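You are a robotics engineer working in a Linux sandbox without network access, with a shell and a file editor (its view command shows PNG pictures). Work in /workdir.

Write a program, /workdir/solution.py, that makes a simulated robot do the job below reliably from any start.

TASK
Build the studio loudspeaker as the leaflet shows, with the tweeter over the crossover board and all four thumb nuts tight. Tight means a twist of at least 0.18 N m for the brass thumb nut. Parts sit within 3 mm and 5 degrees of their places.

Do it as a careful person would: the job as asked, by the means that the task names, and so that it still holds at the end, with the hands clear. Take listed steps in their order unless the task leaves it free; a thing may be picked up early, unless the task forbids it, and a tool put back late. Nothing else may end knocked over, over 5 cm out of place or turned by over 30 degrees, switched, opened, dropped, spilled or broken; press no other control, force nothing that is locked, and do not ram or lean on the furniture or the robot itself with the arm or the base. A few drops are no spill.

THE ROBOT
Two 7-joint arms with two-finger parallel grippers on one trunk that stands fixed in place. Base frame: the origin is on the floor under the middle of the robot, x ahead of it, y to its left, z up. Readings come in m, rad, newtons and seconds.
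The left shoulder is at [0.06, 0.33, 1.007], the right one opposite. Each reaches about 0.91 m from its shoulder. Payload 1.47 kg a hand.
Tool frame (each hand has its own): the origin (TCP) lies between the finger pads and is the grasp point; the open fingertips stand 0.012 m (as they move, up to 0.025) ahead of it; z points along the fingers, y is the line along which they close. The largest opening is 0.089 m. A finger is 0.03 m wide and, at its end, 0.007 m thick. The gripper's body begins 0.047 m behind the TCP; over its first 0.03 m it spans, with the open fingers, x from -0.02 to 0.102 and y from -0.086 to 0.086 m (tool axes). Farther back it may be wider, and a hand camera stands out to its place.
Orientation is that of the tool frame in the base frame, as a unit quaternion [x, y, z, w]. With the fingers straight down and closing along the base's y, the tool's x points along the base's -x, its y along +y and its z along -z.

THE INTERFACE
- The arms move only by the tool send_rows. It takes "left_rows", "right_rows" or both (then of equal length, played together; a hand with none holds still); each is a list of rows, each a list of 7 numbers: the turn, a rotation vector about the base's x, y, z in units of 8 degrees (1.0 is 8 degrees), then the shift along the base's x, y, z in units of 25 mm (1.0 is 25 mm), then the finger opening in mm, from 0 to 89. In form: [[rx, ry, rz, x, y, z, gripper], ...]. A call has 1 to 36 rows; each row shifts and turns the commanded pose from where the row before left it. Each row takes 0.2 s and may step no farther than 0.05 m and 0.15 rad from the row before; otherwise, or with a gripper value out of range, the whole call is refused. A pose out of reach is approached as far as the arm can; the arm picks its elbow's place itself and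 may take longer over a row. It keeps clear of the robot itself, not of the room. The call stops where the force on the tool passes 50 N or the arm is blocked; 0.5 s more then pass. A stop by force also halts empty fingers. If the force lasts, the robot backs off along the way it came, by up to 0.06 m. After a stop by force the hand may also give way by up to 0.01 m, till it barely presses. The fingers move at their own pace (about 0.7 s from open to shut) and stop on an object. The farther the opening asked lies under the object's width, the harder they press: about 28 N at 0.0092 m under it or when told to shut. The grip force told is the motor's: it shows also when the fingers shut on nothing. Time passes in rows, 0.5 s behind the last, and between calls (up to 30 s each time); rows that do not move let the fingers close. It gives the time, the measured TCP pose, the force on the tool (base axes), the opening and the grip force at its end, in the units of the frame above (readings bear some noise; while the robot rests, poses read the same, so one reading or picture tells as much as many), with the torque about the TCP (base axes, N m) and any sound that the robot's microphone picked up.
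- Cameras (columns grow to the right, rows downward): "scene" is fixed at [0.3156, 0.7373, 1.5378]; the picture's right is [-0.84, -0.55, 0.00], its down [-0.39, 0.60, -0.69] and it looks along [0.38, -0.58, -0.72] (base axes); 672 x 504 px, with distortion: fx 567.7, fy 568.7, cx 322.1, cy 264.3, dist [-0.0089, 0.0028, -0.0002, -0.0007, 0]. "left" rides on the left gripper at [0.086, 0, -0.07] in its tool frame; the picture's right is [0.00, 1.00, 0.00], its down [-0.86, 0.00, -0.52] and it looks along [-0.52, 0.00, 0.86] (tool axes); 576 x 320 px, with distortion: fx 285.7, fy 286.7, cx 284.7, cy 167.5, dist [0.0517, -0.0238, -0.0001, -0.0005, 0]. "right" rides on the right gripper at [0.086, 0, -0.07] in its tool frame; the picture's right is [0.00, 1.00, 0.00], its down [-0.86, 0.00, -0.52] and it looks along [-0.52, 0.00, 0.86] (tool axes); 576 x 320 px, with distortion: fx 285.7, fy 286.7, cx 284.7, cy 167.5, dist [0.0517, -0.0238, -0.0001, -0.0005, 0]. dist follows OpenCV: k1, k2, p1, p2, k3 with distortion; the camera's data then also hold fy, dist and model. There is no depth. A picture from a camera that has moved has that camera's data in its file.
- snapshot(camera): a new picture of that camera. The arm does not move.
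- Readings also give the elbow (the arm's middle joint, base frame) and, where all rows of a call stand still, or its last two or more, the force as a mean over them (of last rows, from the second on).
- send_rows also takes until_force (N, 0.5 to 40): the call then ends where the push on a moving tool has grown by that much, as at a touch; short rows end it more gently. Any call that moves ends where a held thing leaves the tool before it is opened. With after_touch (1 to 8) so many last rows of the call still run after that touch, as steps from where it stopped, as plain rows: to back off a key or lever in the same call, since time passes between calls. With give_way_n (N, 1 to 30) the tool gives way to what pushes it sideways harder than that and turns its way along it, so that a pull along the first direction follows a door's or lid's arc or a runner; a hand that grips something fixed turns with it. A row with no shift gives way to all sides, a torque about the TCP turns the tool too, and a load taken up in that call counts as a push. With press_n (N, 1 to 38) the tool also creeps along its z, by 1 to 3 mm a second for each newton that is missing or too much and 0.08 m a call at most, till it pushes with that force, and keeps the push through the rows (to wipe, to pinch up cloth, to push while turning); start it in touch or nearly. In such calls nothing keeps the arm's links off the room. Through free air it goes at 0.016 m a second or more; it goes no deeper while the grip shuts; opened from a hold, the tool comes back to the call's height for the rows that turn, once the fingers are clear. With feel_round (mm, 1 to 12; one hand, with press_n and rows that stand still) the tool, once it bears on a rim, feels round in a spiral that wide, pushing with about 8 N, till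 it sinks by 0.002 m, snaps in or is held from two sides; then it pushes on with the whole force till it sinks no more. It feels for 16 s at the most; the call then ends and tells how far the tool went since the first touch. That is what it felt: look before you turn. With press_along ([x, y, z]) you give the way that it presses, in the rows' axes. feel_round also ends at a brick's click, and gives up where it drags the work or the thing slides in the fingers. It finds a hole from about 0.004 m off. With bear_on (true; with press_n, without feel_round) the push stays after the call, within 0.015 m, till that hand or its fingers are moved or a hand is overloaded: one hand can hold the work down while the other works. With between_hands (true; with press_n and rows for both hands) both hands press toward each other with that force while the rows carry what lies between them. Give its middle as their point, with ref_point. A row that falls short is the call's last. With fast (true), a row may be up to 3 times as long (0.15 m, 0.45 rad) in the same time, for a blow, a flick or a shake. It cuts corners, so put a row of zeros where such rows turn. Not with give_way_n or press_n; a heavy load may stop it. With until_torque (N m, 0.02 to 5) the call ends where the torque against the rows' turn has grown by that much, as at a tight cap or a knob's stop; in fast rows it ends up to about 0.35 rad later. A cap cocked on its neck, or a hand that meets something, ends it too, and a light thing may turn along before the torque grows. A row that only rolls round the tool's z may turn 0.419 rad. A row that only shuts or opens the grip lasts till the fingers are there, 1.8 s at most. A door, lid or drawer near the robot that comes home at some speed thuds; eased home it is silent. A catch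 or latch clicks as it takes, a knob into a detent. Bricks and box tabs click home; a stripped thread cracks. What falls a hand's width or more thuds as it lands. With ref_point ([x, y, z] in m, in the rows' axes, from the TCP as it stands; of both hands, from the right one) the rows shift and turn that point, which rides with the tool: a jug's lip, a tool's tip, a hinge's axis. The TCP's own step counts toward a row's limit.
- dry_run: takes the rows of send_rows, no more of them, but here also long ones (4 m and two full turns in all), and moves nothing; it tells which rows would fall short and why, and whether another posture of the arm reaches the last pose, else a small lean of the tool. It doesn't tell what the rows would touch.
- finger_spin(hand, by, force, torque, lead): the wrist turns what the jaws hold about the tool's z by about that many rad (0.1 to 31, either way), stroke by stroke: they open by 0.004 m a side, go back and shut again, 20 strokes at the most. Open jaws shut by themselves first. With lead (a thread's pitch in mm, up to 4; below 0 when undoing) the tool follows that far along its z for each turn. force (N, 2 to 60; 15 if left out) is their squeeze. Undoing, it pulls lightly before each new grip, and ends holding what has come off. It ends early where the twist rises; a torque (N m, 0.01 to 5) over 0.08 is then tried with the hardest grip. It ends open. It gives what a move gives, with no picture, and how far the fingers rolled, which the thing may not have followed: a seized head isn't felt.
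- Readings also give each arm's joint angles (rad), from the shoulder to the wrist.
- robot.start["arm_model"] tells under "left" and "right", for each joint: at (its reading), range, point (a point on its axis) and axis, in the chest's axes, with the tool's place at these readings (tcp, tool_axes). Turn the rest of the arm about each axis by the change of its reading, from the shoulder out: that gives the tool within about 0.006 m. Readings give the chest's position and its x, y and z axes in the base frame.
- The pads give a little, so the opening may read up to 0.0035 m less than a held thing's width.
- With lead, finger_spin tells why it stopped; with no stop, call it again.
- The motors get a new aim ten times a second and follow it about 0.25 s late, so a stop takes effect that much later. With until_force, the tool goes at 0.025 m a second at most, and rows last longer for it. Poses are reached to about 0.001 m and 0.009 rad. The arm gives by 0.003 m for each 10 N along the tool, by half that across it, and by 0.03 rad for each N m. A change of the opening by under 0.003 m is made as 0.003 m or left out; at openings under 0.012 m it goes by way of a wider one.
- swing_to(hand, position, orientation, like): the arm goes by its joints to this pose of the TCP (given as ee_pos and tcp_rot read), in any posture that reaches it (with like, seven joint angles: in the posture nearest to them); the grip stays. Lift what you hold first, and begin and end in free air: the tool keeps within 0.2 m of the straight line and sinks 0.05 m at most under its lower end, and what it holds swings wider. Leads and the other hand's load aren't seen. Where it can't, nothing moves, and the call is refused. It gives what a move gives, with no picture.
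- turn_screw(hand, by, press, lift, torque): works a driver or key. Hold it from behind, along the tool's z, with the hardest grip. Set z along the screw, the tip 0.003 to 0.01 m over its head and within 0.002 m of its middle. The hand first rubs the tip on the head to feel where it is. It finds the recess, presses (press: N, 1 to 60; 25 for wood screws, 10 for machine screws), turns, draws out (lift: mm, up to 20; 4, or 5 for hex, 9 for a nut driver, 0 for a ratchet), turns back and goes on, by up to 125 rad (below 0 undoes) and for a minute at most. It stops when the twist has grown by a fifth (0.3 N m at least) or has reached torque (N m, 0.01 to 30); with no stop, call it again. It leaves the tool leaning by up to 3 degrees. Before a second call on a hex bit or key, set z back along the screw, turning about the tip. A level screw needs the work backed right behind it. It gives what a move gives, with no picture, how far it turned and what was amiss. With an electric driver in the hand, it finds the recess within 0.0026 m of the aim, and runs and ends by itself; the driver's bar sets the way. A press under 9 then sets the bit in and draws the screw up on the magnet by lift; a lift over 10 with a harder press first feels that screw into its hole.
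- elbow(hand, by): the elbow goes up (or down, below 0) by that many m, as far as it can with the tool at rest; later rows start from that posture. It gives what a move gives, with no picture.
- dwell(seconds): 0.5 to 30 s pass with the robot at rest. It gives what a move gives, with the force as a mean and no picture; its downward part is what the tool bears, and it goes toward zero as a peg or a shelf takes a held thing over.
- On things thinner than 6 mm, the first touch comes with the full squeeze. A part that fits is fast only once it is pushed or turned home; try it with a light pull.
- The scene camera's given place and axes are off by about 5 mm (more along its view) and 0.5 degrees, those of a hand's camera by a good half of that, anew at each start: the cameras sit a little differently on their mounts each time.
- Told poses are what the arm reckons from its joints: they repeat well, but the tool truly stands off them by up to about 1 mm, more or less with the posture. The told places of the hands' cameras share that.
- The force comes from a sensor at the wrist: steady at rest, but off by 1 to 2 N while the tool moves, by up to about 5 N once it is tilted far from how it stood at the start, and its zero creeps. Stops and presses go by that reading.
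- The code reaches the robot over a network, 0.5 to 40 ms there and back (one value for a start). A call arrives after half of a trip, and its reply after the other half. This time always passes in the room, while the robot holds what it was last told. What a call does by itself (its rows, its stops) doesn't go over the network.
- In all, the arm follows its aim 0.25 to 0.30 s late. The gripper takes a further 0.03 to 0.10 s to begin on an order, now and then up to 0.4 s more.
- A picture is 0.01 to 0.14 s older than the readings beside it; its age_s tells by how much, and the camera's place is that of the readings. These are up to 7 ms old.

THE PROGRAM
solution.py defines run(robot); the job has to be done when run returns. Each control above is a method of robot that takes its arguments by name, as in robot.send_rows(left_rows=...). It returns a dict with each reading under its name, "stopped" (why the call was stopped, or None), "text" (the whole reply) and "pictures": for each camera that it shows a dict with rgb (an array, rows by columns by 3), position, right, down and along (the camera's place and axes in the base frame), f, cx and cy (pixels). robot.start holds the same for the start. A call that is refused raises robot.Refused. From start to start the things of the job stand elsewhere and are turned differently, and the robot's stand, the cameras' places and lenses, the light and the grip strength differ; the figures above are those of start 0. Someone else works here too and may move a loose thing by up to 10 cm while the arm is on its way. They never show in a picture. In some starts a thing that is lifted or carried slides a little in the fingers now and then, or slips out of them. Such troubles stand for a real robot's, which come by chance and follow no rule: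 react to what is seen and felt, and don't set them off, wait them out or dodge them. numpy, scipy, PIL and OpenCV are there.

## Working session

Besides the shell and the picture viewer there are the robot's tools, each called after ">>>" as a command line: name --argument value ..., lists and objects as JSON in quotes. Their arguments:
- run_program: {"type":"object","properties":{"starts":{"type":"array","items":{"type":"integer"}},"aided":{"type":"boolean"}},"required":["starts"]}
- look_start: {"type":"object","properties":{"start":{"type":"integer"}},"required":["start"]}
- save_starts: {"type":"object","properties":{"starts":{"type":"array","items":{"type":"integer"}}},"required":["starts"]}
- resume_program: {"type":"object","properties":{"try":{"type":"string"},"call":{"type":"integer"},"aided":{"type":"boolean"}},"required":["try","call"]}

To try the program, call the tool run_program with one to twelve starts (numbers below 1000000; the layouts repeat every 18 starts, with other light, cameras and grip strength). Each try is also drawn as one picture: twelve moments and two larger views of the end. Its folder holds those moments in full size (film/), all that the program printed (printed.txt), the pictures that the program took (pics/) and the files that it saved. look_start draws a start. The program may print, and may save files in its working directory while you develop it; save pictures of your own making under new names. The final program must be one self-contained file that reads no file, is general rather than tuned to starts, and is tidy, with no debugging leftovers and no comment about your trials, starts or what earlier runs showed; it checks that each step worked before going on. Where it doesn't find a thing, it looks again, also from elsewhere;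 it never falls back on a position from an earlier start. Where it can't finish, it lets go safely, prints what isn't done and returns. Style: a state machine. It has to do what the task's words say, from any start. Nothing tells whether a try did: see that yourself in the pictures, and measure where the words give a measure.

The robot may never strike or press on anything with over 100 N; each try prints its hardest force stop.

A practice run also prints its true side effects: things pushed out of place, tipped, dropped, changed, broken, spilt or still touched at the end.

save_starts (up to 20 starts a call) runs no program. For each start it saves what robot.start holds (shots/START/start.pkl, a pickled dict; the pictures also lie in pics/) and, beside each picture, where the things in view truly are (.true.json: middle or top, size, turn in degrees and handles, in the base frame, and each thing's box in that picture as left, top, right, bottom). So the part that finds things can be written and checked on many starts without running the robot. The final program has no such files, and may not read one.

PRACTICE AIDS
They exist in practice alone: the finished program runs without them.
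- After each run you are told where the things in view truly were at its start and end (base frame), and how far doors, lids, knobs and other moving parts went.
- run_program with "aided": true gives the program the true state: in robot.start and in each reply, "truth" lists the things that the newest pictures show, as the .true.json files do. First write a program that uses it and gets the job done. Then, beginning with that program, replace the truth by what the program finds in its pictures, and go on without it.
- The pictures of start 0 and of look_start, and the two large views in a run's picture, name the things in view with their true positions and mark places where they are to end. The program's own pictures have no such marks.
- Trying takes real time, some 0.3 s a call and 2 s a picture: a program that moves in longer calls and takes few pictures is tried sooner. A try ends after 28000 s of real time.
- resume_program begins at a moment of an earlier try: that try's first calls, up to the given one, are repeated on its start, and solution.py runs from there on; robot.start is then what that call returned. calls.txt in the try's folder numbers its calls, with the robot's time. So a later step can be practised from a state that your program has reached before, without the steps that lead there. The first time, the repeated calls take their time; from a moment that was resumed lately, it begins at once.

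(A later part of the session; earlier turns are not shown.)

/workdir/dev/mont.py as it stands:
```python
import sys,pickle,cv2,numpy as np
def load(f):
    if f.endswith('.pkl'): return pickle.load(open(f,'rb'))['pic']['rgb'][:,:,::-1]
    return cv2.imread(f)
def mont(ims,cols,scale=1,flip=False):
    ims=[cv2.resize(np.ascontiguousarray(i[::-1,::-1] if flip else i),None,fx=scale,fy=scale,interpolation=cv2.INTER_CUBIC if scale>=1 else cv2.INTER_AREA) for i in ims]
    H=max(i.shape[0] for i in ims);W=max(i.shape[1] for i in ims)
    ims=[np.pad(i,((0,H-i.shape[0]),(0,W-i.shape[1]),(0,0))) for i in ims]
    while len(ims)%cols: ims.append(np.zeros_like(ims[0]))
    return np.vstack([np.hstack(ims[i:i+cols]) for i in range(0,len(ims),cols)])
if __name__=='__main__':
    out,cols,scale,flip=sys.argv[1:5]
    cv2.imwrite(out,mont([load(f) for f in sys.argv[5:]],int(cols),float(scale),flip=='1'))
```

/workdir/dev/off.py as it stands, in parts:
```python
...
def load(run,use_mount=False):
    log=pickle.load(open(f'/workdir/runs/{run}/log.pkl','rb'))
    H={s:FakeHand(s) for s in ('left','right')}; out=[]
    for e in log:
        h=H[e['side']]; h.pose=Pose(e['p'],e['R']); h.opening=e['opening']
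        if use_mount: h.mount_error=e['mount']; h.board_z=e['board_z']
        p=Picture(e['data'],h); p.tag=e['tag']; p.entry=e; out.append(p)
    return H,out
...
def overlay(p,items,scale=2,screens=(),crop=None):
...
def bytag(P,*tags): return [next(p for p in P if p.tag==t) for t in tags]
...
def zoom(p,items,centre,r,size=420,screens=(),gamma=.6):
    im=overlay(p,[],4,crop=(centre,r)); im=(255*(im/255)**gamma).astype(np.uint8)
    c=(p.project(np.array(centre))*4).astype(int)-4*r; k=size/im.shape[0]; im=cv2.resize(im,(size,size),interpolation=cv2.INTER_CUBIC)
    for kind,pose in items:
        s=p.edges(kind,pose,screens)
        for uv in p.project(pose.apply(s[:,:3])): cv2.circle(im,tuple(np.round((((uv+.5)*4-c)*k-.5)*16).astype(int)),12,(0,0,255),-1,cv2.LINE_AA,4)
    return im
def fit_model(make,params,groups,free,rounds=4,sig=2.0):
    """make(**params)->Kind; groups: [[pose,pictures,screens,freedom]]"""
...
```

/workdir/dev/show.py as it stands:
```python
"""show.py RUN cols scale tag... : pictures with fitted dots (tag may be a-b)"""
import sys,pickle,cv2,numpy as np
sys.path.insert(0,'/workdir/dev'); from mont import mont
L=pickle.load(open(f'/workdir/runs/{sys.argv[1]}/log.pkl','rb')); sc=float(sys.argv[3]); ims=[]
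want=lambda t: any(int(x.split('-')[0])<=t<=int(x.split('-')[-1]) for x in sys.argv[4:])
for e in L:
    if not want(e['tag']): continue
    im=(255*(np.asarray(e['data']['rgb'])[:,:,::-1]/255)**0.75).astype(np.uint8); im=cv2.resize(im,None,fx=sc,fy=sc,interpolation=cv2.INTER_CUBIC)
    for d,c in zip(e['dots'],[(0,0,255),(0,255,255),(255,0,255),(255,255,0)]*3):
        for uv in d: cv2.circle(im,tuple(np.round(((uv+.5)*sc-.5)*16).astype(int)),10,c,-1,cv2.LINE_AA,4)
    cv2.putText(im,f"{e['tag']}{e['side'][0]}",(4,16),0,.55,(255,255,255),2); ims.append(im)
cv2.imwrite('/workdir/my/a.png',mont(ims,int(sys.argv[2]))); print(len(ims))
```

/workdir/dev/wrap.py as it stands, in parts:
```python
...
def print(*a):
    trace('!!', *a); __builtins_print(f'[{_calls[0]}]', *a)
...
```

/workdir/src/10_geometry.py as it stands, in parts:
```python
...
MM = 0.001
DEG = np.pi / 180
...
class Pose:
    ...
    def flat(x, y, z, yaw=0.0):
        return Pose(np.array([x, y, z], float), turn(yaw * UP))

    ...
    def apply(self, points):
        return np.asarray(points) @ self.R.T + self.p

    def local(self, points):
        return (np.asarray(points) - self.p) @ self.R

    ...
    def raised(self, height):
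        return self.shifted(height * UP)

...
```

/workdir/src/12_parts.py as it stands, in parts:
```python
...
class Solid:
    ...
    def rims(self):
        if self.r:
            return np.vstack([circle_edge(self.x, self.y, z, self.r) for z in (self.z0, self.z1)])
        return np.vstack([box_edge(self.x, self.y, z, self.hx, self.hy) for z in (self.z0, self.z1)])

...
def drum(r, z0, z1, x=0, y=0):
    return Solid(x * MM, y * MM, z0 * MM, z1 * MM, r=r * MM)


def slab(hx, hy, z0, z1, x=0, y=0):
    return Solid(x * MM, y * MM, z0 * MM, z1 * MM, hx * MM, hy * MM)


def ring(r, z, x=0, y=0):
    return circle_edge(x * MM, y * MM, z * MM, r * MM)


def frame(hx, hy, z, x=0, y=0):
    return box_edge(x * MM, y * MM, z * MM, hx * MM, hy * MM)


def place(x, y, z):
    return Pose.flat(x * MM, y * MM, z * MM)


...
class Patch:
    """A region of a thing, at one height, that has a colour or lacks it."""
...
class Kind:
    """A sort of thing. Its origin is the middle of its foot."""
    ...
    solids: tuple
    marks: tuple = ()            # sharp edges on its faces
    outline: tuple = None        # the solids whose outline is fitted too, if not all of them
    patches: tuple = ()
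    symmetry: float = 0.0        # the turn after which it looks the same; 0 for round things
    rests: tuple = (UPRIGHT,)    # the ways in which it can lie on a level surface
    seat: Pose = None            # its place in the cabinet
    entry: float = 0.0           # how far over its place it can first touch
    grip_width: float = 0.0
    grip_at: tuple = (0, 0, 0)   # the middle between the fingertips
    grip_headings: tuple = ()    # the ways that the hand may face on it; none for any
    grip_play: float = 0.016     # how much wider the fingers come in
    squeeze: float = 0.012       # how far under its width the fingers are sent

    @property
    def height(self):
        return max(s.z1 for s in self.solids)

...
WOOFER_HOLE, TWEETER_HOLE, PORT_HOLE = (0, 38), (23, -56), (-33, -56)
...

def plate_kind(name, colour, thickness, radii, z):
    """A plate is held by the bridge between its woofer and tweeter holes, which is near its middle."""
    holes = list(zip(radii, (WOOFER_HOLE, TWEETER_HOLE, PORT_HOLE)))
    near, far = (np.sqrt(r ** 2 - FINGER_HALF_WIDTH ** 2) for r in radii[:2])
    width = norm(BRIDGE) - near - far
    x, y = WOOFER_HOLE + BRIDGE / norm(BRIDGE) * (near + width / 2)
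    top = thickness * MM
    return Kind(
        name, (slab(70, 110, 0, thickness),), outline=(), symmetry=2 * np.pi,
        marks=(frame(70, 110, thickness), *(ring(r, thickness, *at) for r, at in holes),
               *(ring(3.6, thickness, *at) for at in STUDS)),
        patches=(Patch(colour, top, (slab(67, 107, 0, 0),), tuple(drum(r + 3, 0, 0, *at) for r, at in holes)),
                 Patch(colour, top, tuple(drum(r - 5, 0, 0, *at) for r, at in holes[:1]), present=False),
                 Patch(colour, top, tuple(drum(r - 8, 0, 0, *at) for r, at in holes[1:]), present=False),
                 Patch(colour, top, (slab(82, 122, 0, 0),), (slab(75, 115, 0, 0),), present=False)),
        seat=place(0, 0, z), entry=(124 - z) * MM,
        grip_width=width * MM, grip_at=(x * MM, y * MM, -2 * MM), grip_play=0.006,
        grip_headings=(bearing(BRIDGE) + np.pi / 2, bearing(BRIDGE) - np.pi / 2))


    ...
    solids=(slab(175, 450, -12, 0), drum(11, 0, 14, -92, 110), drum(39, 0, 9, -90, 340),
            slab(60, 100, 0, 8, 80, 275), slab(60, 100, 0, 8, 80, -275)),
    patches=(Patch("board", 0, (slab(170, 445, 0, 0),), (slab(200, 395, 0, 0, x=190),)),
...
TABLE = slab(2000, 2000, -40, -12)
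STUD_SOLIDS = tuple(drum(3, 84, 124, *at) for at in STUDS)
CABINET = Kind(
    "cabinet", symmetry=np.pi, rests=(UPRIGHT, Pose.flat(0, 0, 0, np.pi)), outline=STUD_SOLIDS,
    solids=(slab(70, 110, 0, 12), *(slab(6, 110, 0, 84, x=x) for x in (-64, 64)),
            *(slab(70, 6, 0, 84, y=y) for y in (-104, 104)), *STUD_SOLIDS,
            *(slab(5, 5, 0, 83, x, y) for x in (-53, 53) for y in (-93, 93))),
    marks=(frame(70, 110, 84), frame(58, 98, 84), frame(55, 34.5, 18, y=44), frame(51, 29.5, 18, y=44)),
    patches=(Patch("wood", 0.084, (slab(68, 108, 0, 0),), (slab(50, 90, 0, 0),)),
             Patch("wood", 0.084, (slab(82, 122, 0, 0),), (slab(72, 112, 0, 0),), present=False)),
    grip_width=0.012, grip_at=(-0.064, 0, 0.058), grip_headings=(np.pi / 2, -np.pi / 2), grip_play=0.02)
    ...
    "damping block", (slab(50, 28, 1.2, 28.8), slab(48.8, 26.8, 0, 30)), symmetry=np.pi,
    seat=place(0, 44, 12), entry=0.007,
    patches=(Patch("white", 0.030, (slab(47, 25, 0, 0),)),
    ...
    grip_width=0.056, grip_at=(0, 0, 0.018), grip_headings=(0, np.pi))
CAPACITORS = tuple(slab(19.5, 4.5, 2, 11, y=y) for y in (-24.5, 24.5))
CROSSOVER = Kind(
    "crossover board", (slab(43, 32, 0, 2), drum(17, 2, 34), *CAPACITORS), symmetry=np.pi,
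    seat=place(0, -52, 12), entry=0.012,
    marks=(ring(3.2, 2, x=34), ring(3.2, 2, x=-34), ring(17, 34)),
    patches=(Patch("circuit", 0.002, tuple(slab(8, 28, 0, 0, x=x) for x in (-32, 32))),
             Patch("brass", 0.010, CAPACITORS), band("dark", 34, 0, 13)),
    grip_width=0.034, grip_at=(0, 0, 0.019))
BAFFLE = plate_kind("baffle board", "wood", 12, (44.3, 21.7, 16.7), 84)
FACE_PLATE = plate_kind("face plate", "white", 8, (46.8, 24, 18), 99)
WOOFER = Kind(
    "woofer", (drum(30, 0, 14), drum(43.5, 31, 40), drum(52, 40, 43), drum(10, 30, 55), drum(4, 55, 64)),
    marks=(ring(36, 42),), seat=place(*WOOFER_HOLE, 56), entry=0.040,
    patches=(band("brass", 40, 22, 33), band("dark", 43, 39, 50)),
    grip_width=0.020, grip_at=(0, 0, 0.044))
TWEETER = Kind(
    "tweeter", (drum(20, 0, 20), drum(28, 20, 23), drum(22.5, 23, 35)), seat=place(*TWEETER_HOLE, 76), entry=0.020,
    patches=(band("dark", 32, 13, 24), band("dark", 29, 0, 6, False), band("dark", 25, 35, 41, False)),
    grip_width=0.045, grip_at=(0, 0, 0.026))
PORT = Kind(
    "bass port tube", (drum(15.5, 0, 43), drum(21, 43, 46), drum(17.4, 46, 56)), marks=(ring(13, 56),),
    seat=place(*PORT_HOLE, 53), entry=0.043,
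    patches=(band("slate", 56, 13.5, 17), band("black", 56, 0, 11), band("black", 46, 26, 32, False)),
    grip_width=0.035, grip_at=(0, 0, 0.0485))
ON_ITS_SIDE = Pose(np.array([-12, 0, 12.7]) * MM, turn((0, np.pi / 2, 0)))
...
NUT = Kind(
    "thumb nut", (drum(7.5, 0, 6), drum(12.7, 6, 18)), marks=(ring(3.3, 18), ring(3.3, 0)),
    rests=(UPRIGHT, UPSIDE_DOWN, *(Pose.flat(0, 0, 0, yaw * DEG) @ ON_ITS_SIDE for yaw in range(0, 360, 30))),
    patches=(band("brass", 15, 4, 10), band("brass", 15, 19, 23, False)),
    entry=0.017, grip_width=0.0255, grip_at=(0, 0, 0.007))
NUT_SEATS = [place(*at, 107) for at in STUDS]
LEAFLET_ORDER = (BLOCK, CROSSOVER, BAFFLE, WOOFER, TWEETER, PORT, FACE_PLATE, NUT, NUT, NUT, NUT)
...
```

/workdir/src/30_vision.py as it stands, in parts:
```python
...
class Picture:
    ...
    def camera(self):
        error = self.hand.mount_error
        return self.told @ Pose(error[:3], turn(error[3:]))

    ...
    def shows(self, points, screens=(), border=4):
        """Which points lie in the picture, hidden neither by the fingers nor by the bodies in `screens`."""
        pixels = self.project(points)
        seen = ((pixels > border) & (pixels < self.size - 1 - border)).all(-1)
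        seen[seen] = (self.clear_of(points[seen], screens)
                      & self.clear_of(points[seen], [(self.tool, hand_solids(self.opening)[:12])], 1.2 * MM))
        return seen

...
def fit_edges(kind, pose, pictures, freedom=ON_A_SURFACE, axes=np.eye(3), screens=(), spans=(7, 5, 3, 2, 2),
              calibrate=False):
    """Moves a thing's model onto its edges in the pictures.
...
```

>>> resume_program --try "011_start0" --call 32

```text
start 0: the program ran to its end; ended at 242 s after 111 calls; force stops 0; side effects: none; picture: runs/014_start0/film.png
truly, at the start (base frame, m): crossover board middle [0.584, 0.353, 0.769], turned 79.0 degrees; damping block middle [0.535, -0.014, 0.767], turned 3.0 degrees; baffle board middle [0.735, 0.395, 0.774], turned -90.0 degrees; woofer middle [0.565, 0.46, 0.784], turned -90.0 degrees; tweeter middle [0.522, -0.198, 0.769], turned 51.0 degrees; bass port tube middle [0.501, 0.1, 0.78], turned -31.0 degrees; loudspeaker face plate middle [0.735, -0.155, 0.772], turned -90.0 degrees; brass thumb nut middle [0.639, -0.154, 0.761], turned 0.0 degrees; brass thumb nut middle [0.598, -0.135, 0.761], turned -88.0 degrees; brass thumb nut middle [0.481, 0.194, 0.761], turned 178.0 degrees; brass thumb nut middle [0.546, -0.105, 0.761], turned 139.0 degrees; loudspeaker kit board middle [0.655, 0.12, 0.754], turned -90.0 degrees; loudspeaker cabinet middle [0.717, 0.12, 0.814], turned -90.0 degrees
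truly, at the end (base frame, m): crossover board middle [0.584, 0.353, 0.769], turned 79.0 degrees; damping block middle [0.535, -0.014, 0.767], turned 3.0 degrees; baffle board middle [0.735, 0.395, 0.774], turned -90.0 degrees; woofer middle [0.565, 0.46, 0.784], turned -90.0 degrees; bass port tube middle [0.576, 0.068, 0.78], turned -30.0 degrees; loudspeaker face plate middle [0.735, -0.155, 0.772], turned -90.0 degrees; brass thumb nut middle [0.639, -0.154, 0.761], turned 0.0 degrees; brass thumb nut middle [0.598, -0.135, 0.761], turned -88.0 degrees; brass thumb nut middle [0.481, 0.194, 0.761], turned 178.0 degrees; brass thumb nut middle [0.546, -0.105, 0.761], turned 139.0 degrees; loudspeaker cabinet middle [0.717, 0.12, 0.814], turned -90.0 degrees; loudspeaker kit board middle [0.655, 0.12, 0.754], turned -90.0 degrees; loudspeaker leaflet middle [0.991, 0.069, 0.873], turned -85.0 degrees
calls 143 pics 39 cpu 1
```

```bash
cd /workdir; cat runs/014_start0/trace.txt; python3 dev/show.py 014_start0 6 .5 0-999
```

```text
[32] bass port tube
[52] crossover board
[73] woofer
[91] tweeter
[109] thumb nut
[127] cabinet
39
```

View /workdir/my/a.png

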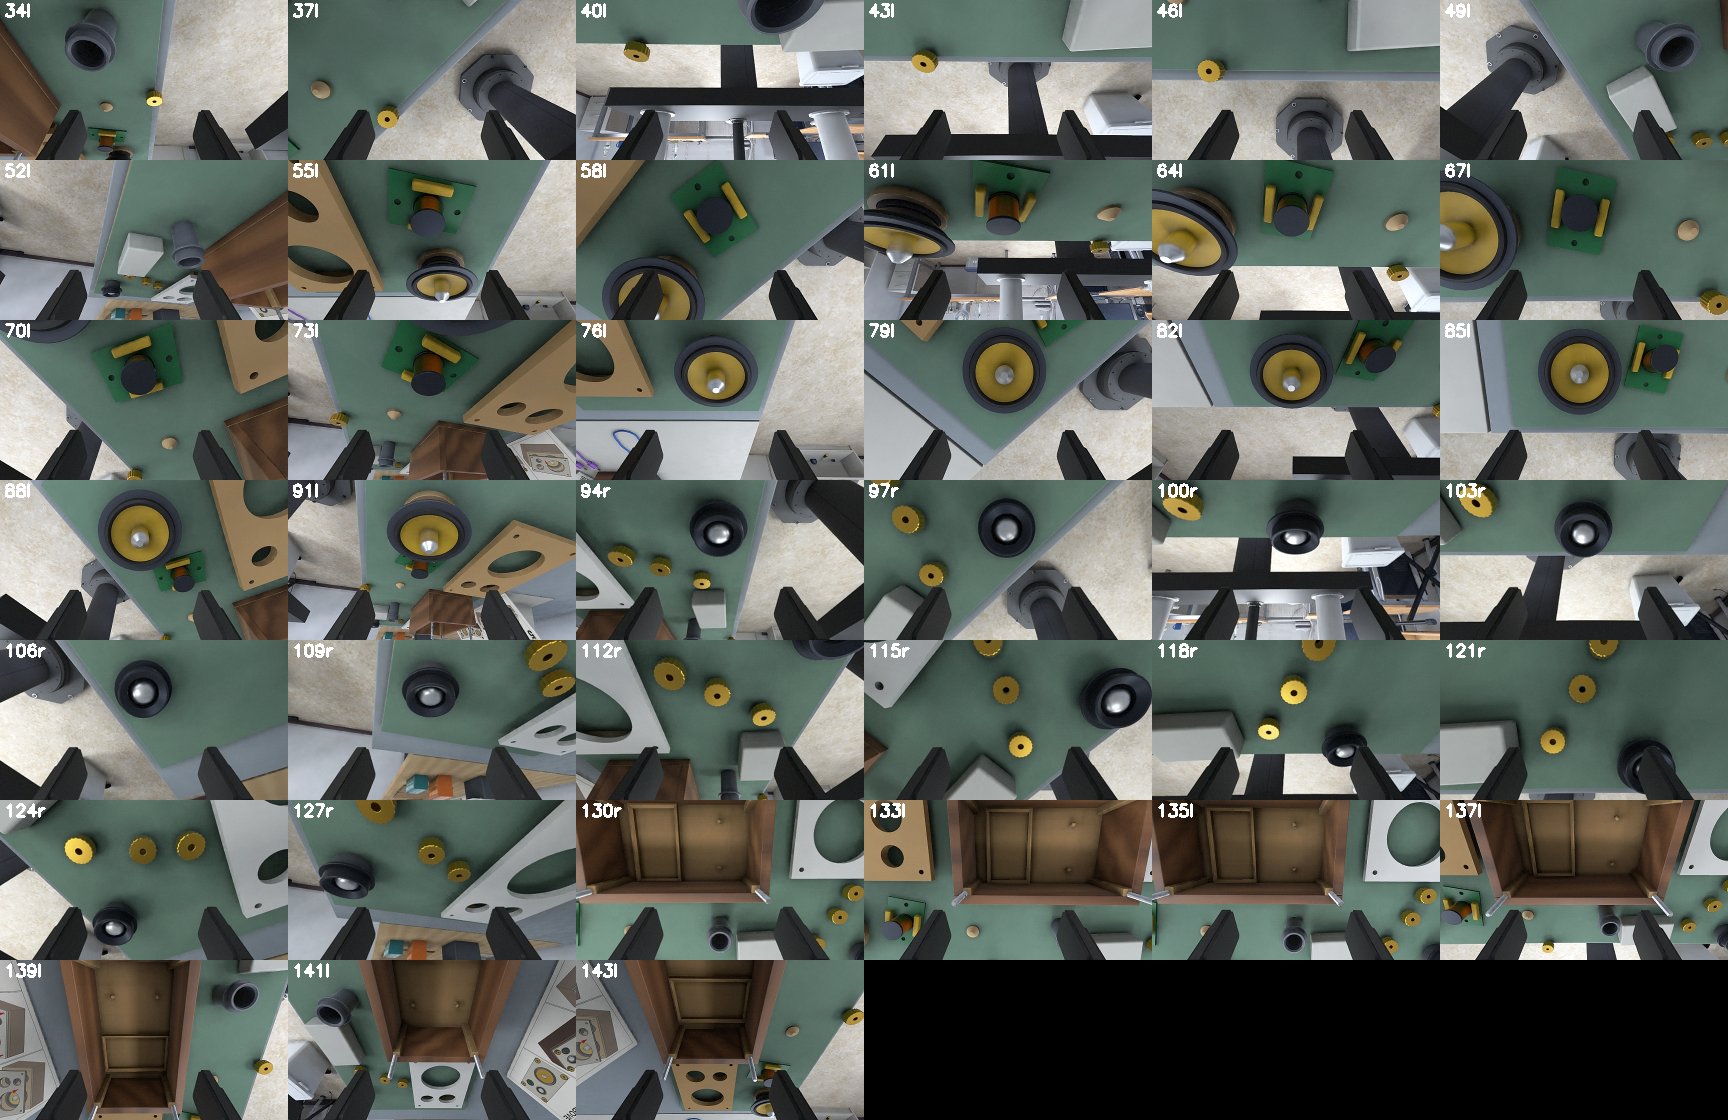

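```bash
cd /workdir; cat > my/t10.py <<'E'
exec(open('/workdir/dev/off.py').read())
H,P=load('014_start0',True); L,R=H['left'],H['right']
def T(a,b): return [p for p in P if a<=p.tag<=b]
FR=np.array([.01,.01,.002,1e-5,1e-5,.1])
ims=[]
def show(k,pose,pics,screens=()):
    c=pose.raised(k.height/2).p
    for p in pics: ims.append(zoom(p,[(k,pose)],c,int(max(k.radius,k.height*.55)*1.3*286/p.camera.local(c)[2]),size=400,screens=screens))
def go(make,params,free,pose,pics,sh):
    pose=fit_edges(make(**params),pose,pics).pose
    g=[[pose,pics,(),FR]]
    k=fit_model(make,params,g,free,rounds=5); show(k,g[0][0],[pics[i] for i in sh]); return k
def port(r0,z1,r1,z2,r2,ri): return Kind('p',(drum(r0,0,z1),drum(r1,z1,z2),drum(r2,z2,57)),marks=(ring(ri,57),ring(r2,57)))
go(port,dict(r0=15.5,z1=43,r1=21,z2=46,r2=17,ri=13),['r0','z1','r1','z2','r2','ri'],Pose.flat(.576,.068,.752),bytag(P,34,49,52,130,135,139,141),(0,1,2,6))
def tw(r0,z1,r1,z2,r2): return Kind('p',(drum(r0,0,z1),drum(r1,z1,z2),drum(r2,z2,35)))
go(tw,dict(r0=20,z1=20,r1=28,z2=23,r2=22.5),['r0','z1','r1','z2','r2'],Pose.flat(.522,-.198,.752),T(94,109)+bytag(P,115,127),(0,2,5,7))
def nut(z1,r1,ri): return Kind('p',(drum(7.5,0,z1),drum(r1,z1,18)),marks=(ring(ri,18),))
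go(nut,dict(z1=6,r1=12.7,ri=3.3),['z1','r1','ri'],Pose.flat(.598,-.135,.752),T(112,127),(0,2,3,5))
def xo(hx,hy,t,r,cx,cy,cw,cz,hr,hp): return Kind('p',(slab(hx,hy,0,t),drum(r,t,34),*(slab(cx,cw,t,cz,y=y) for y in (-cy,cy))),marks=(ring(hr,t,x=hp),ring(hr,t,x=-hp),ring(r,34)))
d=dict(hx=43,hy=32,t=2,r=17,cx=19.5,cy=24.5,cw=4.5,cz=11,hr=3.2,hp=34)
go(xo,d,list(d),Pose.flat(.584,.353,.752,169*DEG),T(55,73),(0,2,4,6))
cv2.imwrite('my/a.png',mont(ims,4))
E
python3 my/t10.py
```

```text
{'r0': '15.26±0.04', 'z1': '45.63±0.14', 'r1': '20.41±0.04', 'z2': '45.68±0.14', 'r2': '15.88±0.04', 'ri': '12.83±0.06'} med res 0.64
    [0.5764 0.0668 0.7507] -1.96
{'r0': '20.12±0.07', 'z1': '20.52±0.17', 'r1': '27.82±0.03', 'z2': '23.08±0.14', 'r2': '22.66±0.06'} med res 0.31
    [ 0.5211 -0.1981  0.7536] -5.88
{'z1': '6.53±0.20', 'r1': '12.47±0.04', 'ri': '3.24±0.05'} med res 0.4
    [ 0.5973 -0.1351  0.7535] -13.4
{'hx': '42.95±0.03', 'hy': '31.95±0.02', 't': '3.02±0.08', 'r': '16.86±0.03', 'cx': '19.15±0.35', 'cy': '24.52±0.72', 'cw': '4.52±0.72', 'cz': '10.60±0.40', 'hr': '3.60±0.03', 'hp': '34.02±0.04'} med res 0.36
    [0.5836 0.3521 0.751 ] 168.61
```

View /workdir/my/a.png

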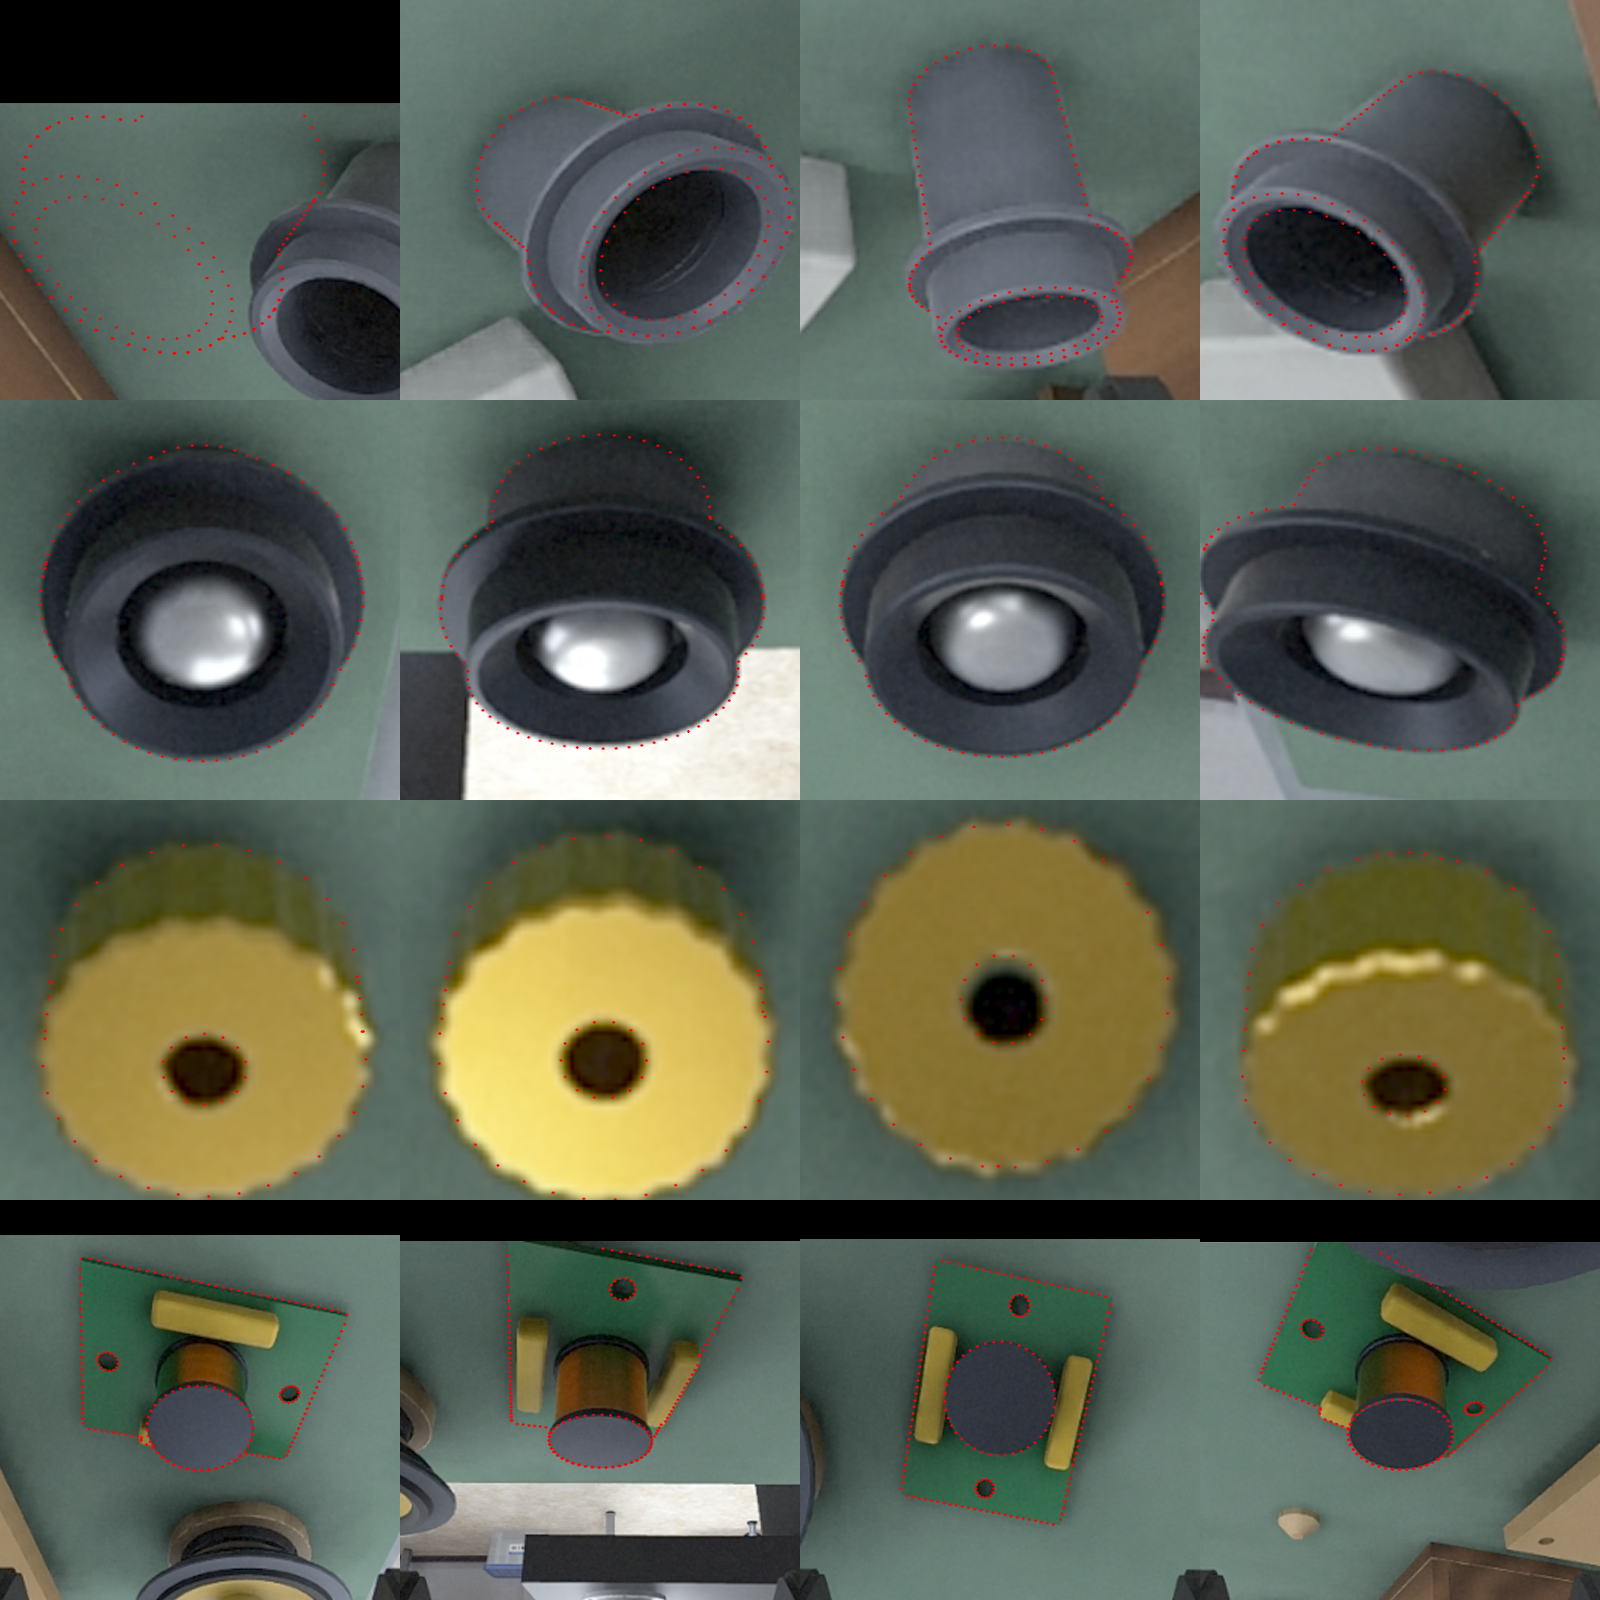

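```bash
cd /workdir; python3 - <<'E'
s=open('my/t10.py').read().split('def port')[0]
open('my/t11.py','w').write(s+'''
def port(r0,z1,r1,z2,r2,ri): return Kind('p',(drum(r0,0,z1),drum(r1,z1,z2),drum(r2,z2,57)),marks=(ring(ri,57),))
go(port,dict(r0=15.5,z1=44,r1=21,z2=47,r2=17.2,ri=13),['r0','z1','r1','z2','r2','ri'],Pose.flat(.576,.068,.752),bytag(P,49,52,130,135,139,141),(0,1,4,5))
def wo(z1,z2,r,ri,zi): return Kind('p',(drum(30,0,14),drum(43.5,31,z1),drum(r,z1,z2),drum(10,30,55),drum(4,55,64)),outline=(drum(r,z1,z2),),marks=(ring(ri,zi),))
d=dict(z1=40,z2=43,r=52,ri=36,zi=42)
go(wo,d,list(d),Pose.flat(.565,.46,.752),T(76,91),(0,2,4,5))
def cab(hx,hy,ix,iy,z,sr,sx,sy,bx,by,bz,cy,bx2,by2):
    st=tuple(drum(sr,z,123,a*sx,b*sy) for a in (-1,1) for b in (-1,1))
    return Kind('c',CABINET.solids[:1]+tuple(replace(s,z1=z*MM) for s in CABINET.solids[1:5])+st,outline=st,marks=(frame(hx,hy,z),frame(ix,iy,z),frame(bx,by,bz,y=cy),frame(bx2,by2,bz,y=cy)))
d=dict(hx=70,hy=110,ix=58,iy=98,z=86,sr=3,sx=56,sy=96,bx=55,by=34.5,bz=18,cy=44,bx2=51,by2=29.5)
pics=[p for p in T(130,143) if p.hand is L]
g=[[Pose.flat(.717,.12,.751),pics,(),FR*[1,1,.1,1,1,1]]]
k=fit_model(cab,d,g,list(d),rounds=5)
a=mont(ims,4); b=mont([cv2.resize((255*(overlay(p,[(k,g[0][0])],2)/255)**.6).astype(np.uint8),(800,444)) for p in bytag(P,133,137,139,141)],2)
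cv2.imwrite('my/a.png',np.vstack([a,b]))
''')
E
python3 my/t11.py
```

```text
{'r0': '15.21±0.04', 'z1': '46.83±0.14', 'r1': '20.38±0.03', 'z2': '46.86±0.15', 'r2': '16.86±0.07', 'ri': '12.92±0.04'} med res 0.47
    [0.5762 0.0668 0.7497] -5.07
{'z1': '41.82±0.94', 'z2': '41.90±0.94', 'r': '51.95±0.02', 'ri': '36.00±1.00', 'zi': '42.00±1.00'} med res 0.17
    [0.5648 0.4589 0.7515] 2.47
{'hx': '69.79±0.04', 'hy': '109.77±0.06', 'ix': '58.63±0.04', 'iy': '98.28±0.05', 'z': '86.81±0.11', 'sr': '2.93±0.02', 'sx': '56.18±0.04', 'sy': '96.31±0.06', 'bx': '55.20±0.05', 'by': '34.72±0.05', 'bz': '20.73±0.15', 'cy': '43.98±0.04', 'bx2': '51.33±0.04', 'by2': '29.42±0.04'} med res 0.33
    [0.7166 0.119  0.7501] 0.01
```

View /workdir/my/a.png

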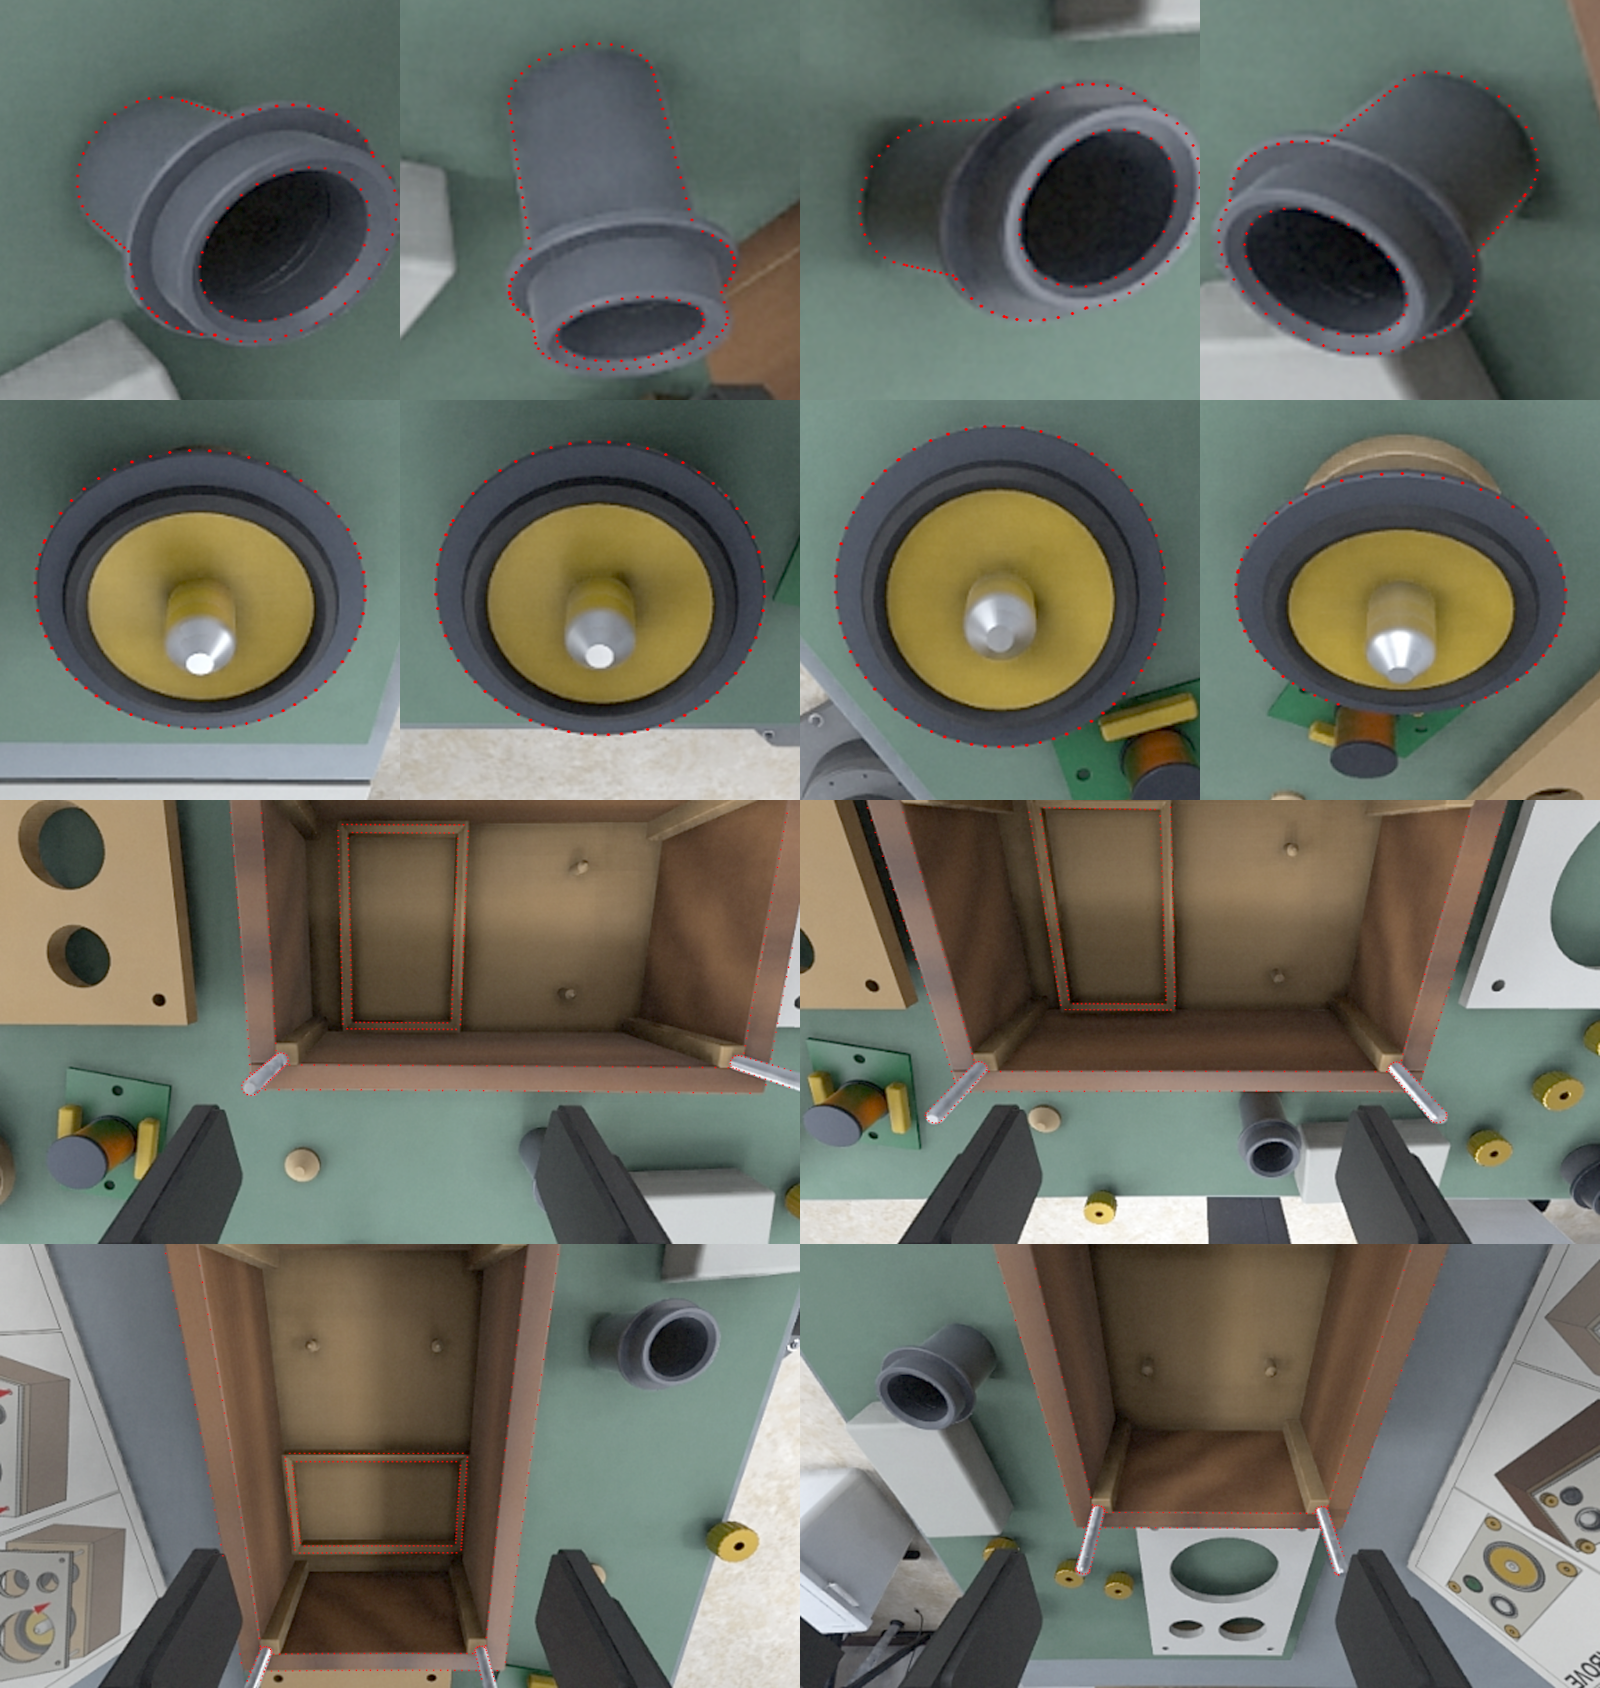

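```bash
cd /workdir; python3 - <<'E'
s=open('my/t10.py').read().split('def port')[0]
open('my/t11.py','w').write(s+'''
k=Kind('pins',tuple(drum(3,12,22,x,-52) for x in (-34,34)))
pose=Pose.flat(.7166,.119,.7508)
for p in bytag(P,133,137,139,141):
    for x in (-.034,.034): ims.append(zoom(p,[(k,pose)],pose.apply((x,-.052,.017)),14,size=200))
a=mont(ims,8)
H,P=load('011_start0',True); ims=[]
b=Pose.flat(.6548,.1208,.7523)
k=Kind('rails',tuple(slab(40,4,0,16,80,s*275+d) for s in (-1,1) for d in (-78,78)))
for p in P:
    if p.tag>170 and len(ims)<4 and sum(p.shows(b.apply(s.rims()[:,:3])).mean()>.9 for s in k.solids)>=1 and p.tag in (186,196,341,330,333,317,259,262,350):
        ims.append(cv2.resize(overlay(p,[(k,b)],2),(800,444))); print(p.tag)
cv2.imwrite('my/a.png',np.vstack([a,mont(ims,2)]))
''')
E
python3 my/t11.py
```

```text
259
341
350
```

View /workdir/my/a.png

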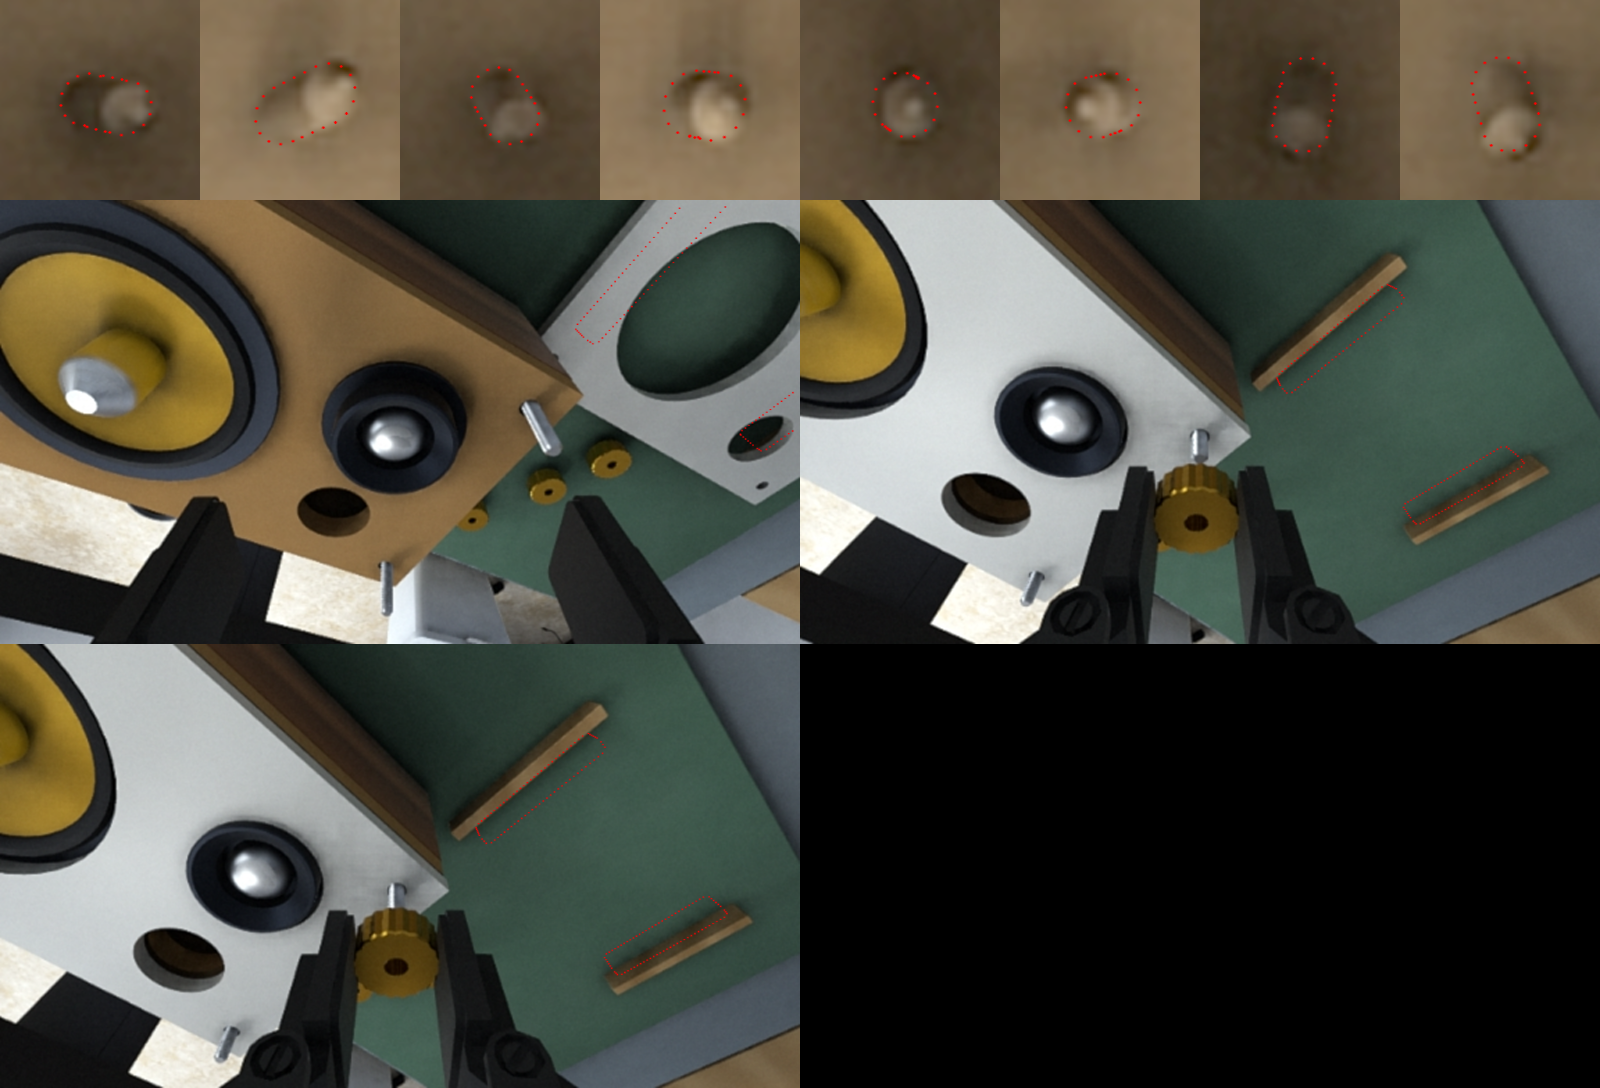

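```bash
cd /workdir; cp -r src my/src_ctx2; python3 - <<'E'
def sub(f,*pairs):
    s=open(f).read()
    for a,b in zip(pairs[::2],pairs[1::2]):
        assert s.count(a)==1,(a,s.count(a)); s=s.replace(a,b)
    open(f,'w').write(s)
open('dev/sub.py','w').write('''def sub(f,*pairs):
    f='/workdir/'+f; s=open(f).read()
    for a,b in zip(pairs[::2],pairs[1::2]):
        assert s.count(a)==1,(a,s.count(a)); s=s.replace(a,b)
    open(f,'w').write(s)
''')
sub('src/12_parts.py',
"    grip_width: float = 0.0\n","    stand_off: float = 0.0       # how far over its place the hand can take it no deeper\n    grip_width: float = 0.0\n",
"def plate_kind(name, colour, thickness, radii, z):","def plate_kind(name, colour, thickness, radii, z, stand_off=0.0):",
"entry=(124 - z) * MM,","entry=(124 - z) * MM, stand_off=stand_off,",
"            slab(60, 100, 0, 8, 80, 275), slab(60, 100, 0, 8, 80, -275)),","            *(slab(52, 5, 0, 16, 80, y) for y in (-367, -183, 183, 367))),",
"drum(3, 84, 124, *at)","drum(3, 86, 123, *at)",
"slab(6, 110, 0, 84, x=x)","slab(6, 110, 0, 86, x=x)","slab(70, 6, 0, 84, y=y)","slab(70, 6, 0, 86, y=y)","slab(5, 5, 0, 83, x, y)","slab(5, 5, 0, 85, x, y)",
"(frame(70, 110, 84), frame(58, 98, 84), frame(55, 34.5, 18, y=44), frame(51, 29.5, 18, y=44))","(frame(69.8, 109.8, 86), frame(58.4, 98.2, 86), frame(55.1, 34.6, 20, y=44), frame(51.2, 29.4, 20, y=44))",
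'Patch("wood", 0.084, (slab(68','Patch("wood", 0.086, (slab(68','Patch("wood", 0.084, (slab(82','Patch("wood", 0.086, (slab(82',
"seat=place(0, 44, 12), entry=0.007","seat=place(0, 44, 12), entry=0.008",
"slab(19.5, 4.5, 2, 11, y=y)","slab(19.2, 4.5, 3, 11, y=y)","(slab(43, 32, 0, 2), drum(17, 2, 34), *CAPACITORS)","(slab(43, 32, 0, 3), drum(16.9, 3, 34), *CAPACITORS)",
"(ring(3.2, 2, x=34), ring(3.2, 2, x=-34), ring(17, 34))","(ring(3.6, 3, x=34), ring(3.6, 3, x=-34), ring(16.9, 34))",'Patch("circuit", 0.002','Patch("circuit", 0.003',
"(44.3, 21.7, 16.7), 84)","(44.3, 21.7, 16.7), 86)","(46.8, 24, 18), 99)","(46.8, 24, 18), 101, stand_off=0.0135)",
"place(*WOOFER_HOLE, 56)","place(*WOOFER_HOLE, 58)","grip_width=0.020, grip_at=(0, 0, 0.044)","grip_width=0.0215, grip_at=(0, 0, 0.044)",
"(drum(20, 0, 20), drum(28, 20, 23), drum(22.5, 23, 35)), seat=place(*TWEETER_HOLE, 76), entry=0.020,","(drum(20.1, 0, 20.5), drum(27.8, 20.5, 23), drum(22.7, 23, 35)),\n    seat=place(*TWEETER_HOLE, 78), entry=0.020,",
"grip_width=0.045, grip_at","grip_width=0.046, grip_at",
"(drum(15.5, 0, 43), drum(21, 43, 46), drum(17.4, 46, 56)), marks=(ring(13, 56),),\n    seat=place(*PORT_HOLE, 53), entry=0.043,","(drum(15.2, 0, 45), drum(20.4, 45, 46), drum(16.9, 46, 56)), marks=(ring(12.9, 56),),\n    seat=place(*PORT_HOLE, 54), entry=0.044,",
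"grip_width=0.035, grip_at=(0, 0, 0.0485)","grip_width=0.034, grip_at=(0, 0, 0.0485)",
"(drum(7.5, 0, 6), drum(12.7, 6, 18)), marks=(ring(3.3, 18), ring(3.3, 0))","(drum(7.5, 0, 6.3), drum(12.5, 6.3, 18)), marks=(ring(3.25, 18), ring(3.25, 0))",
"entry=0.017, grip_width=0.0255","entry=0.015, stand_off=0.0057, grip_width=0.025",
"place(*at, 107)","place(*at, 109)")
E
grep -n "WOOFER = " -A5 src/12_parts.py
```

```text
213:WOOFER = Kind(
214-    "woofer", (drum(30, 0, 14), drum(43.5, 31, 40), drum(52, 40, 43), drum(10, 30, 55), drum(4, 55, 64)),
215-    marks=(ring(36, 42),), seat=place(*WOOFER_HOLE, 58), entry=0.040,
216-    patches=(band("brass", 40, 22, 33), band("dark", 43, 39, 50)),
217-    grip_width=0.0215, grip_at=(0, 0, 0.044))
218-TWEETER = Kind(
```

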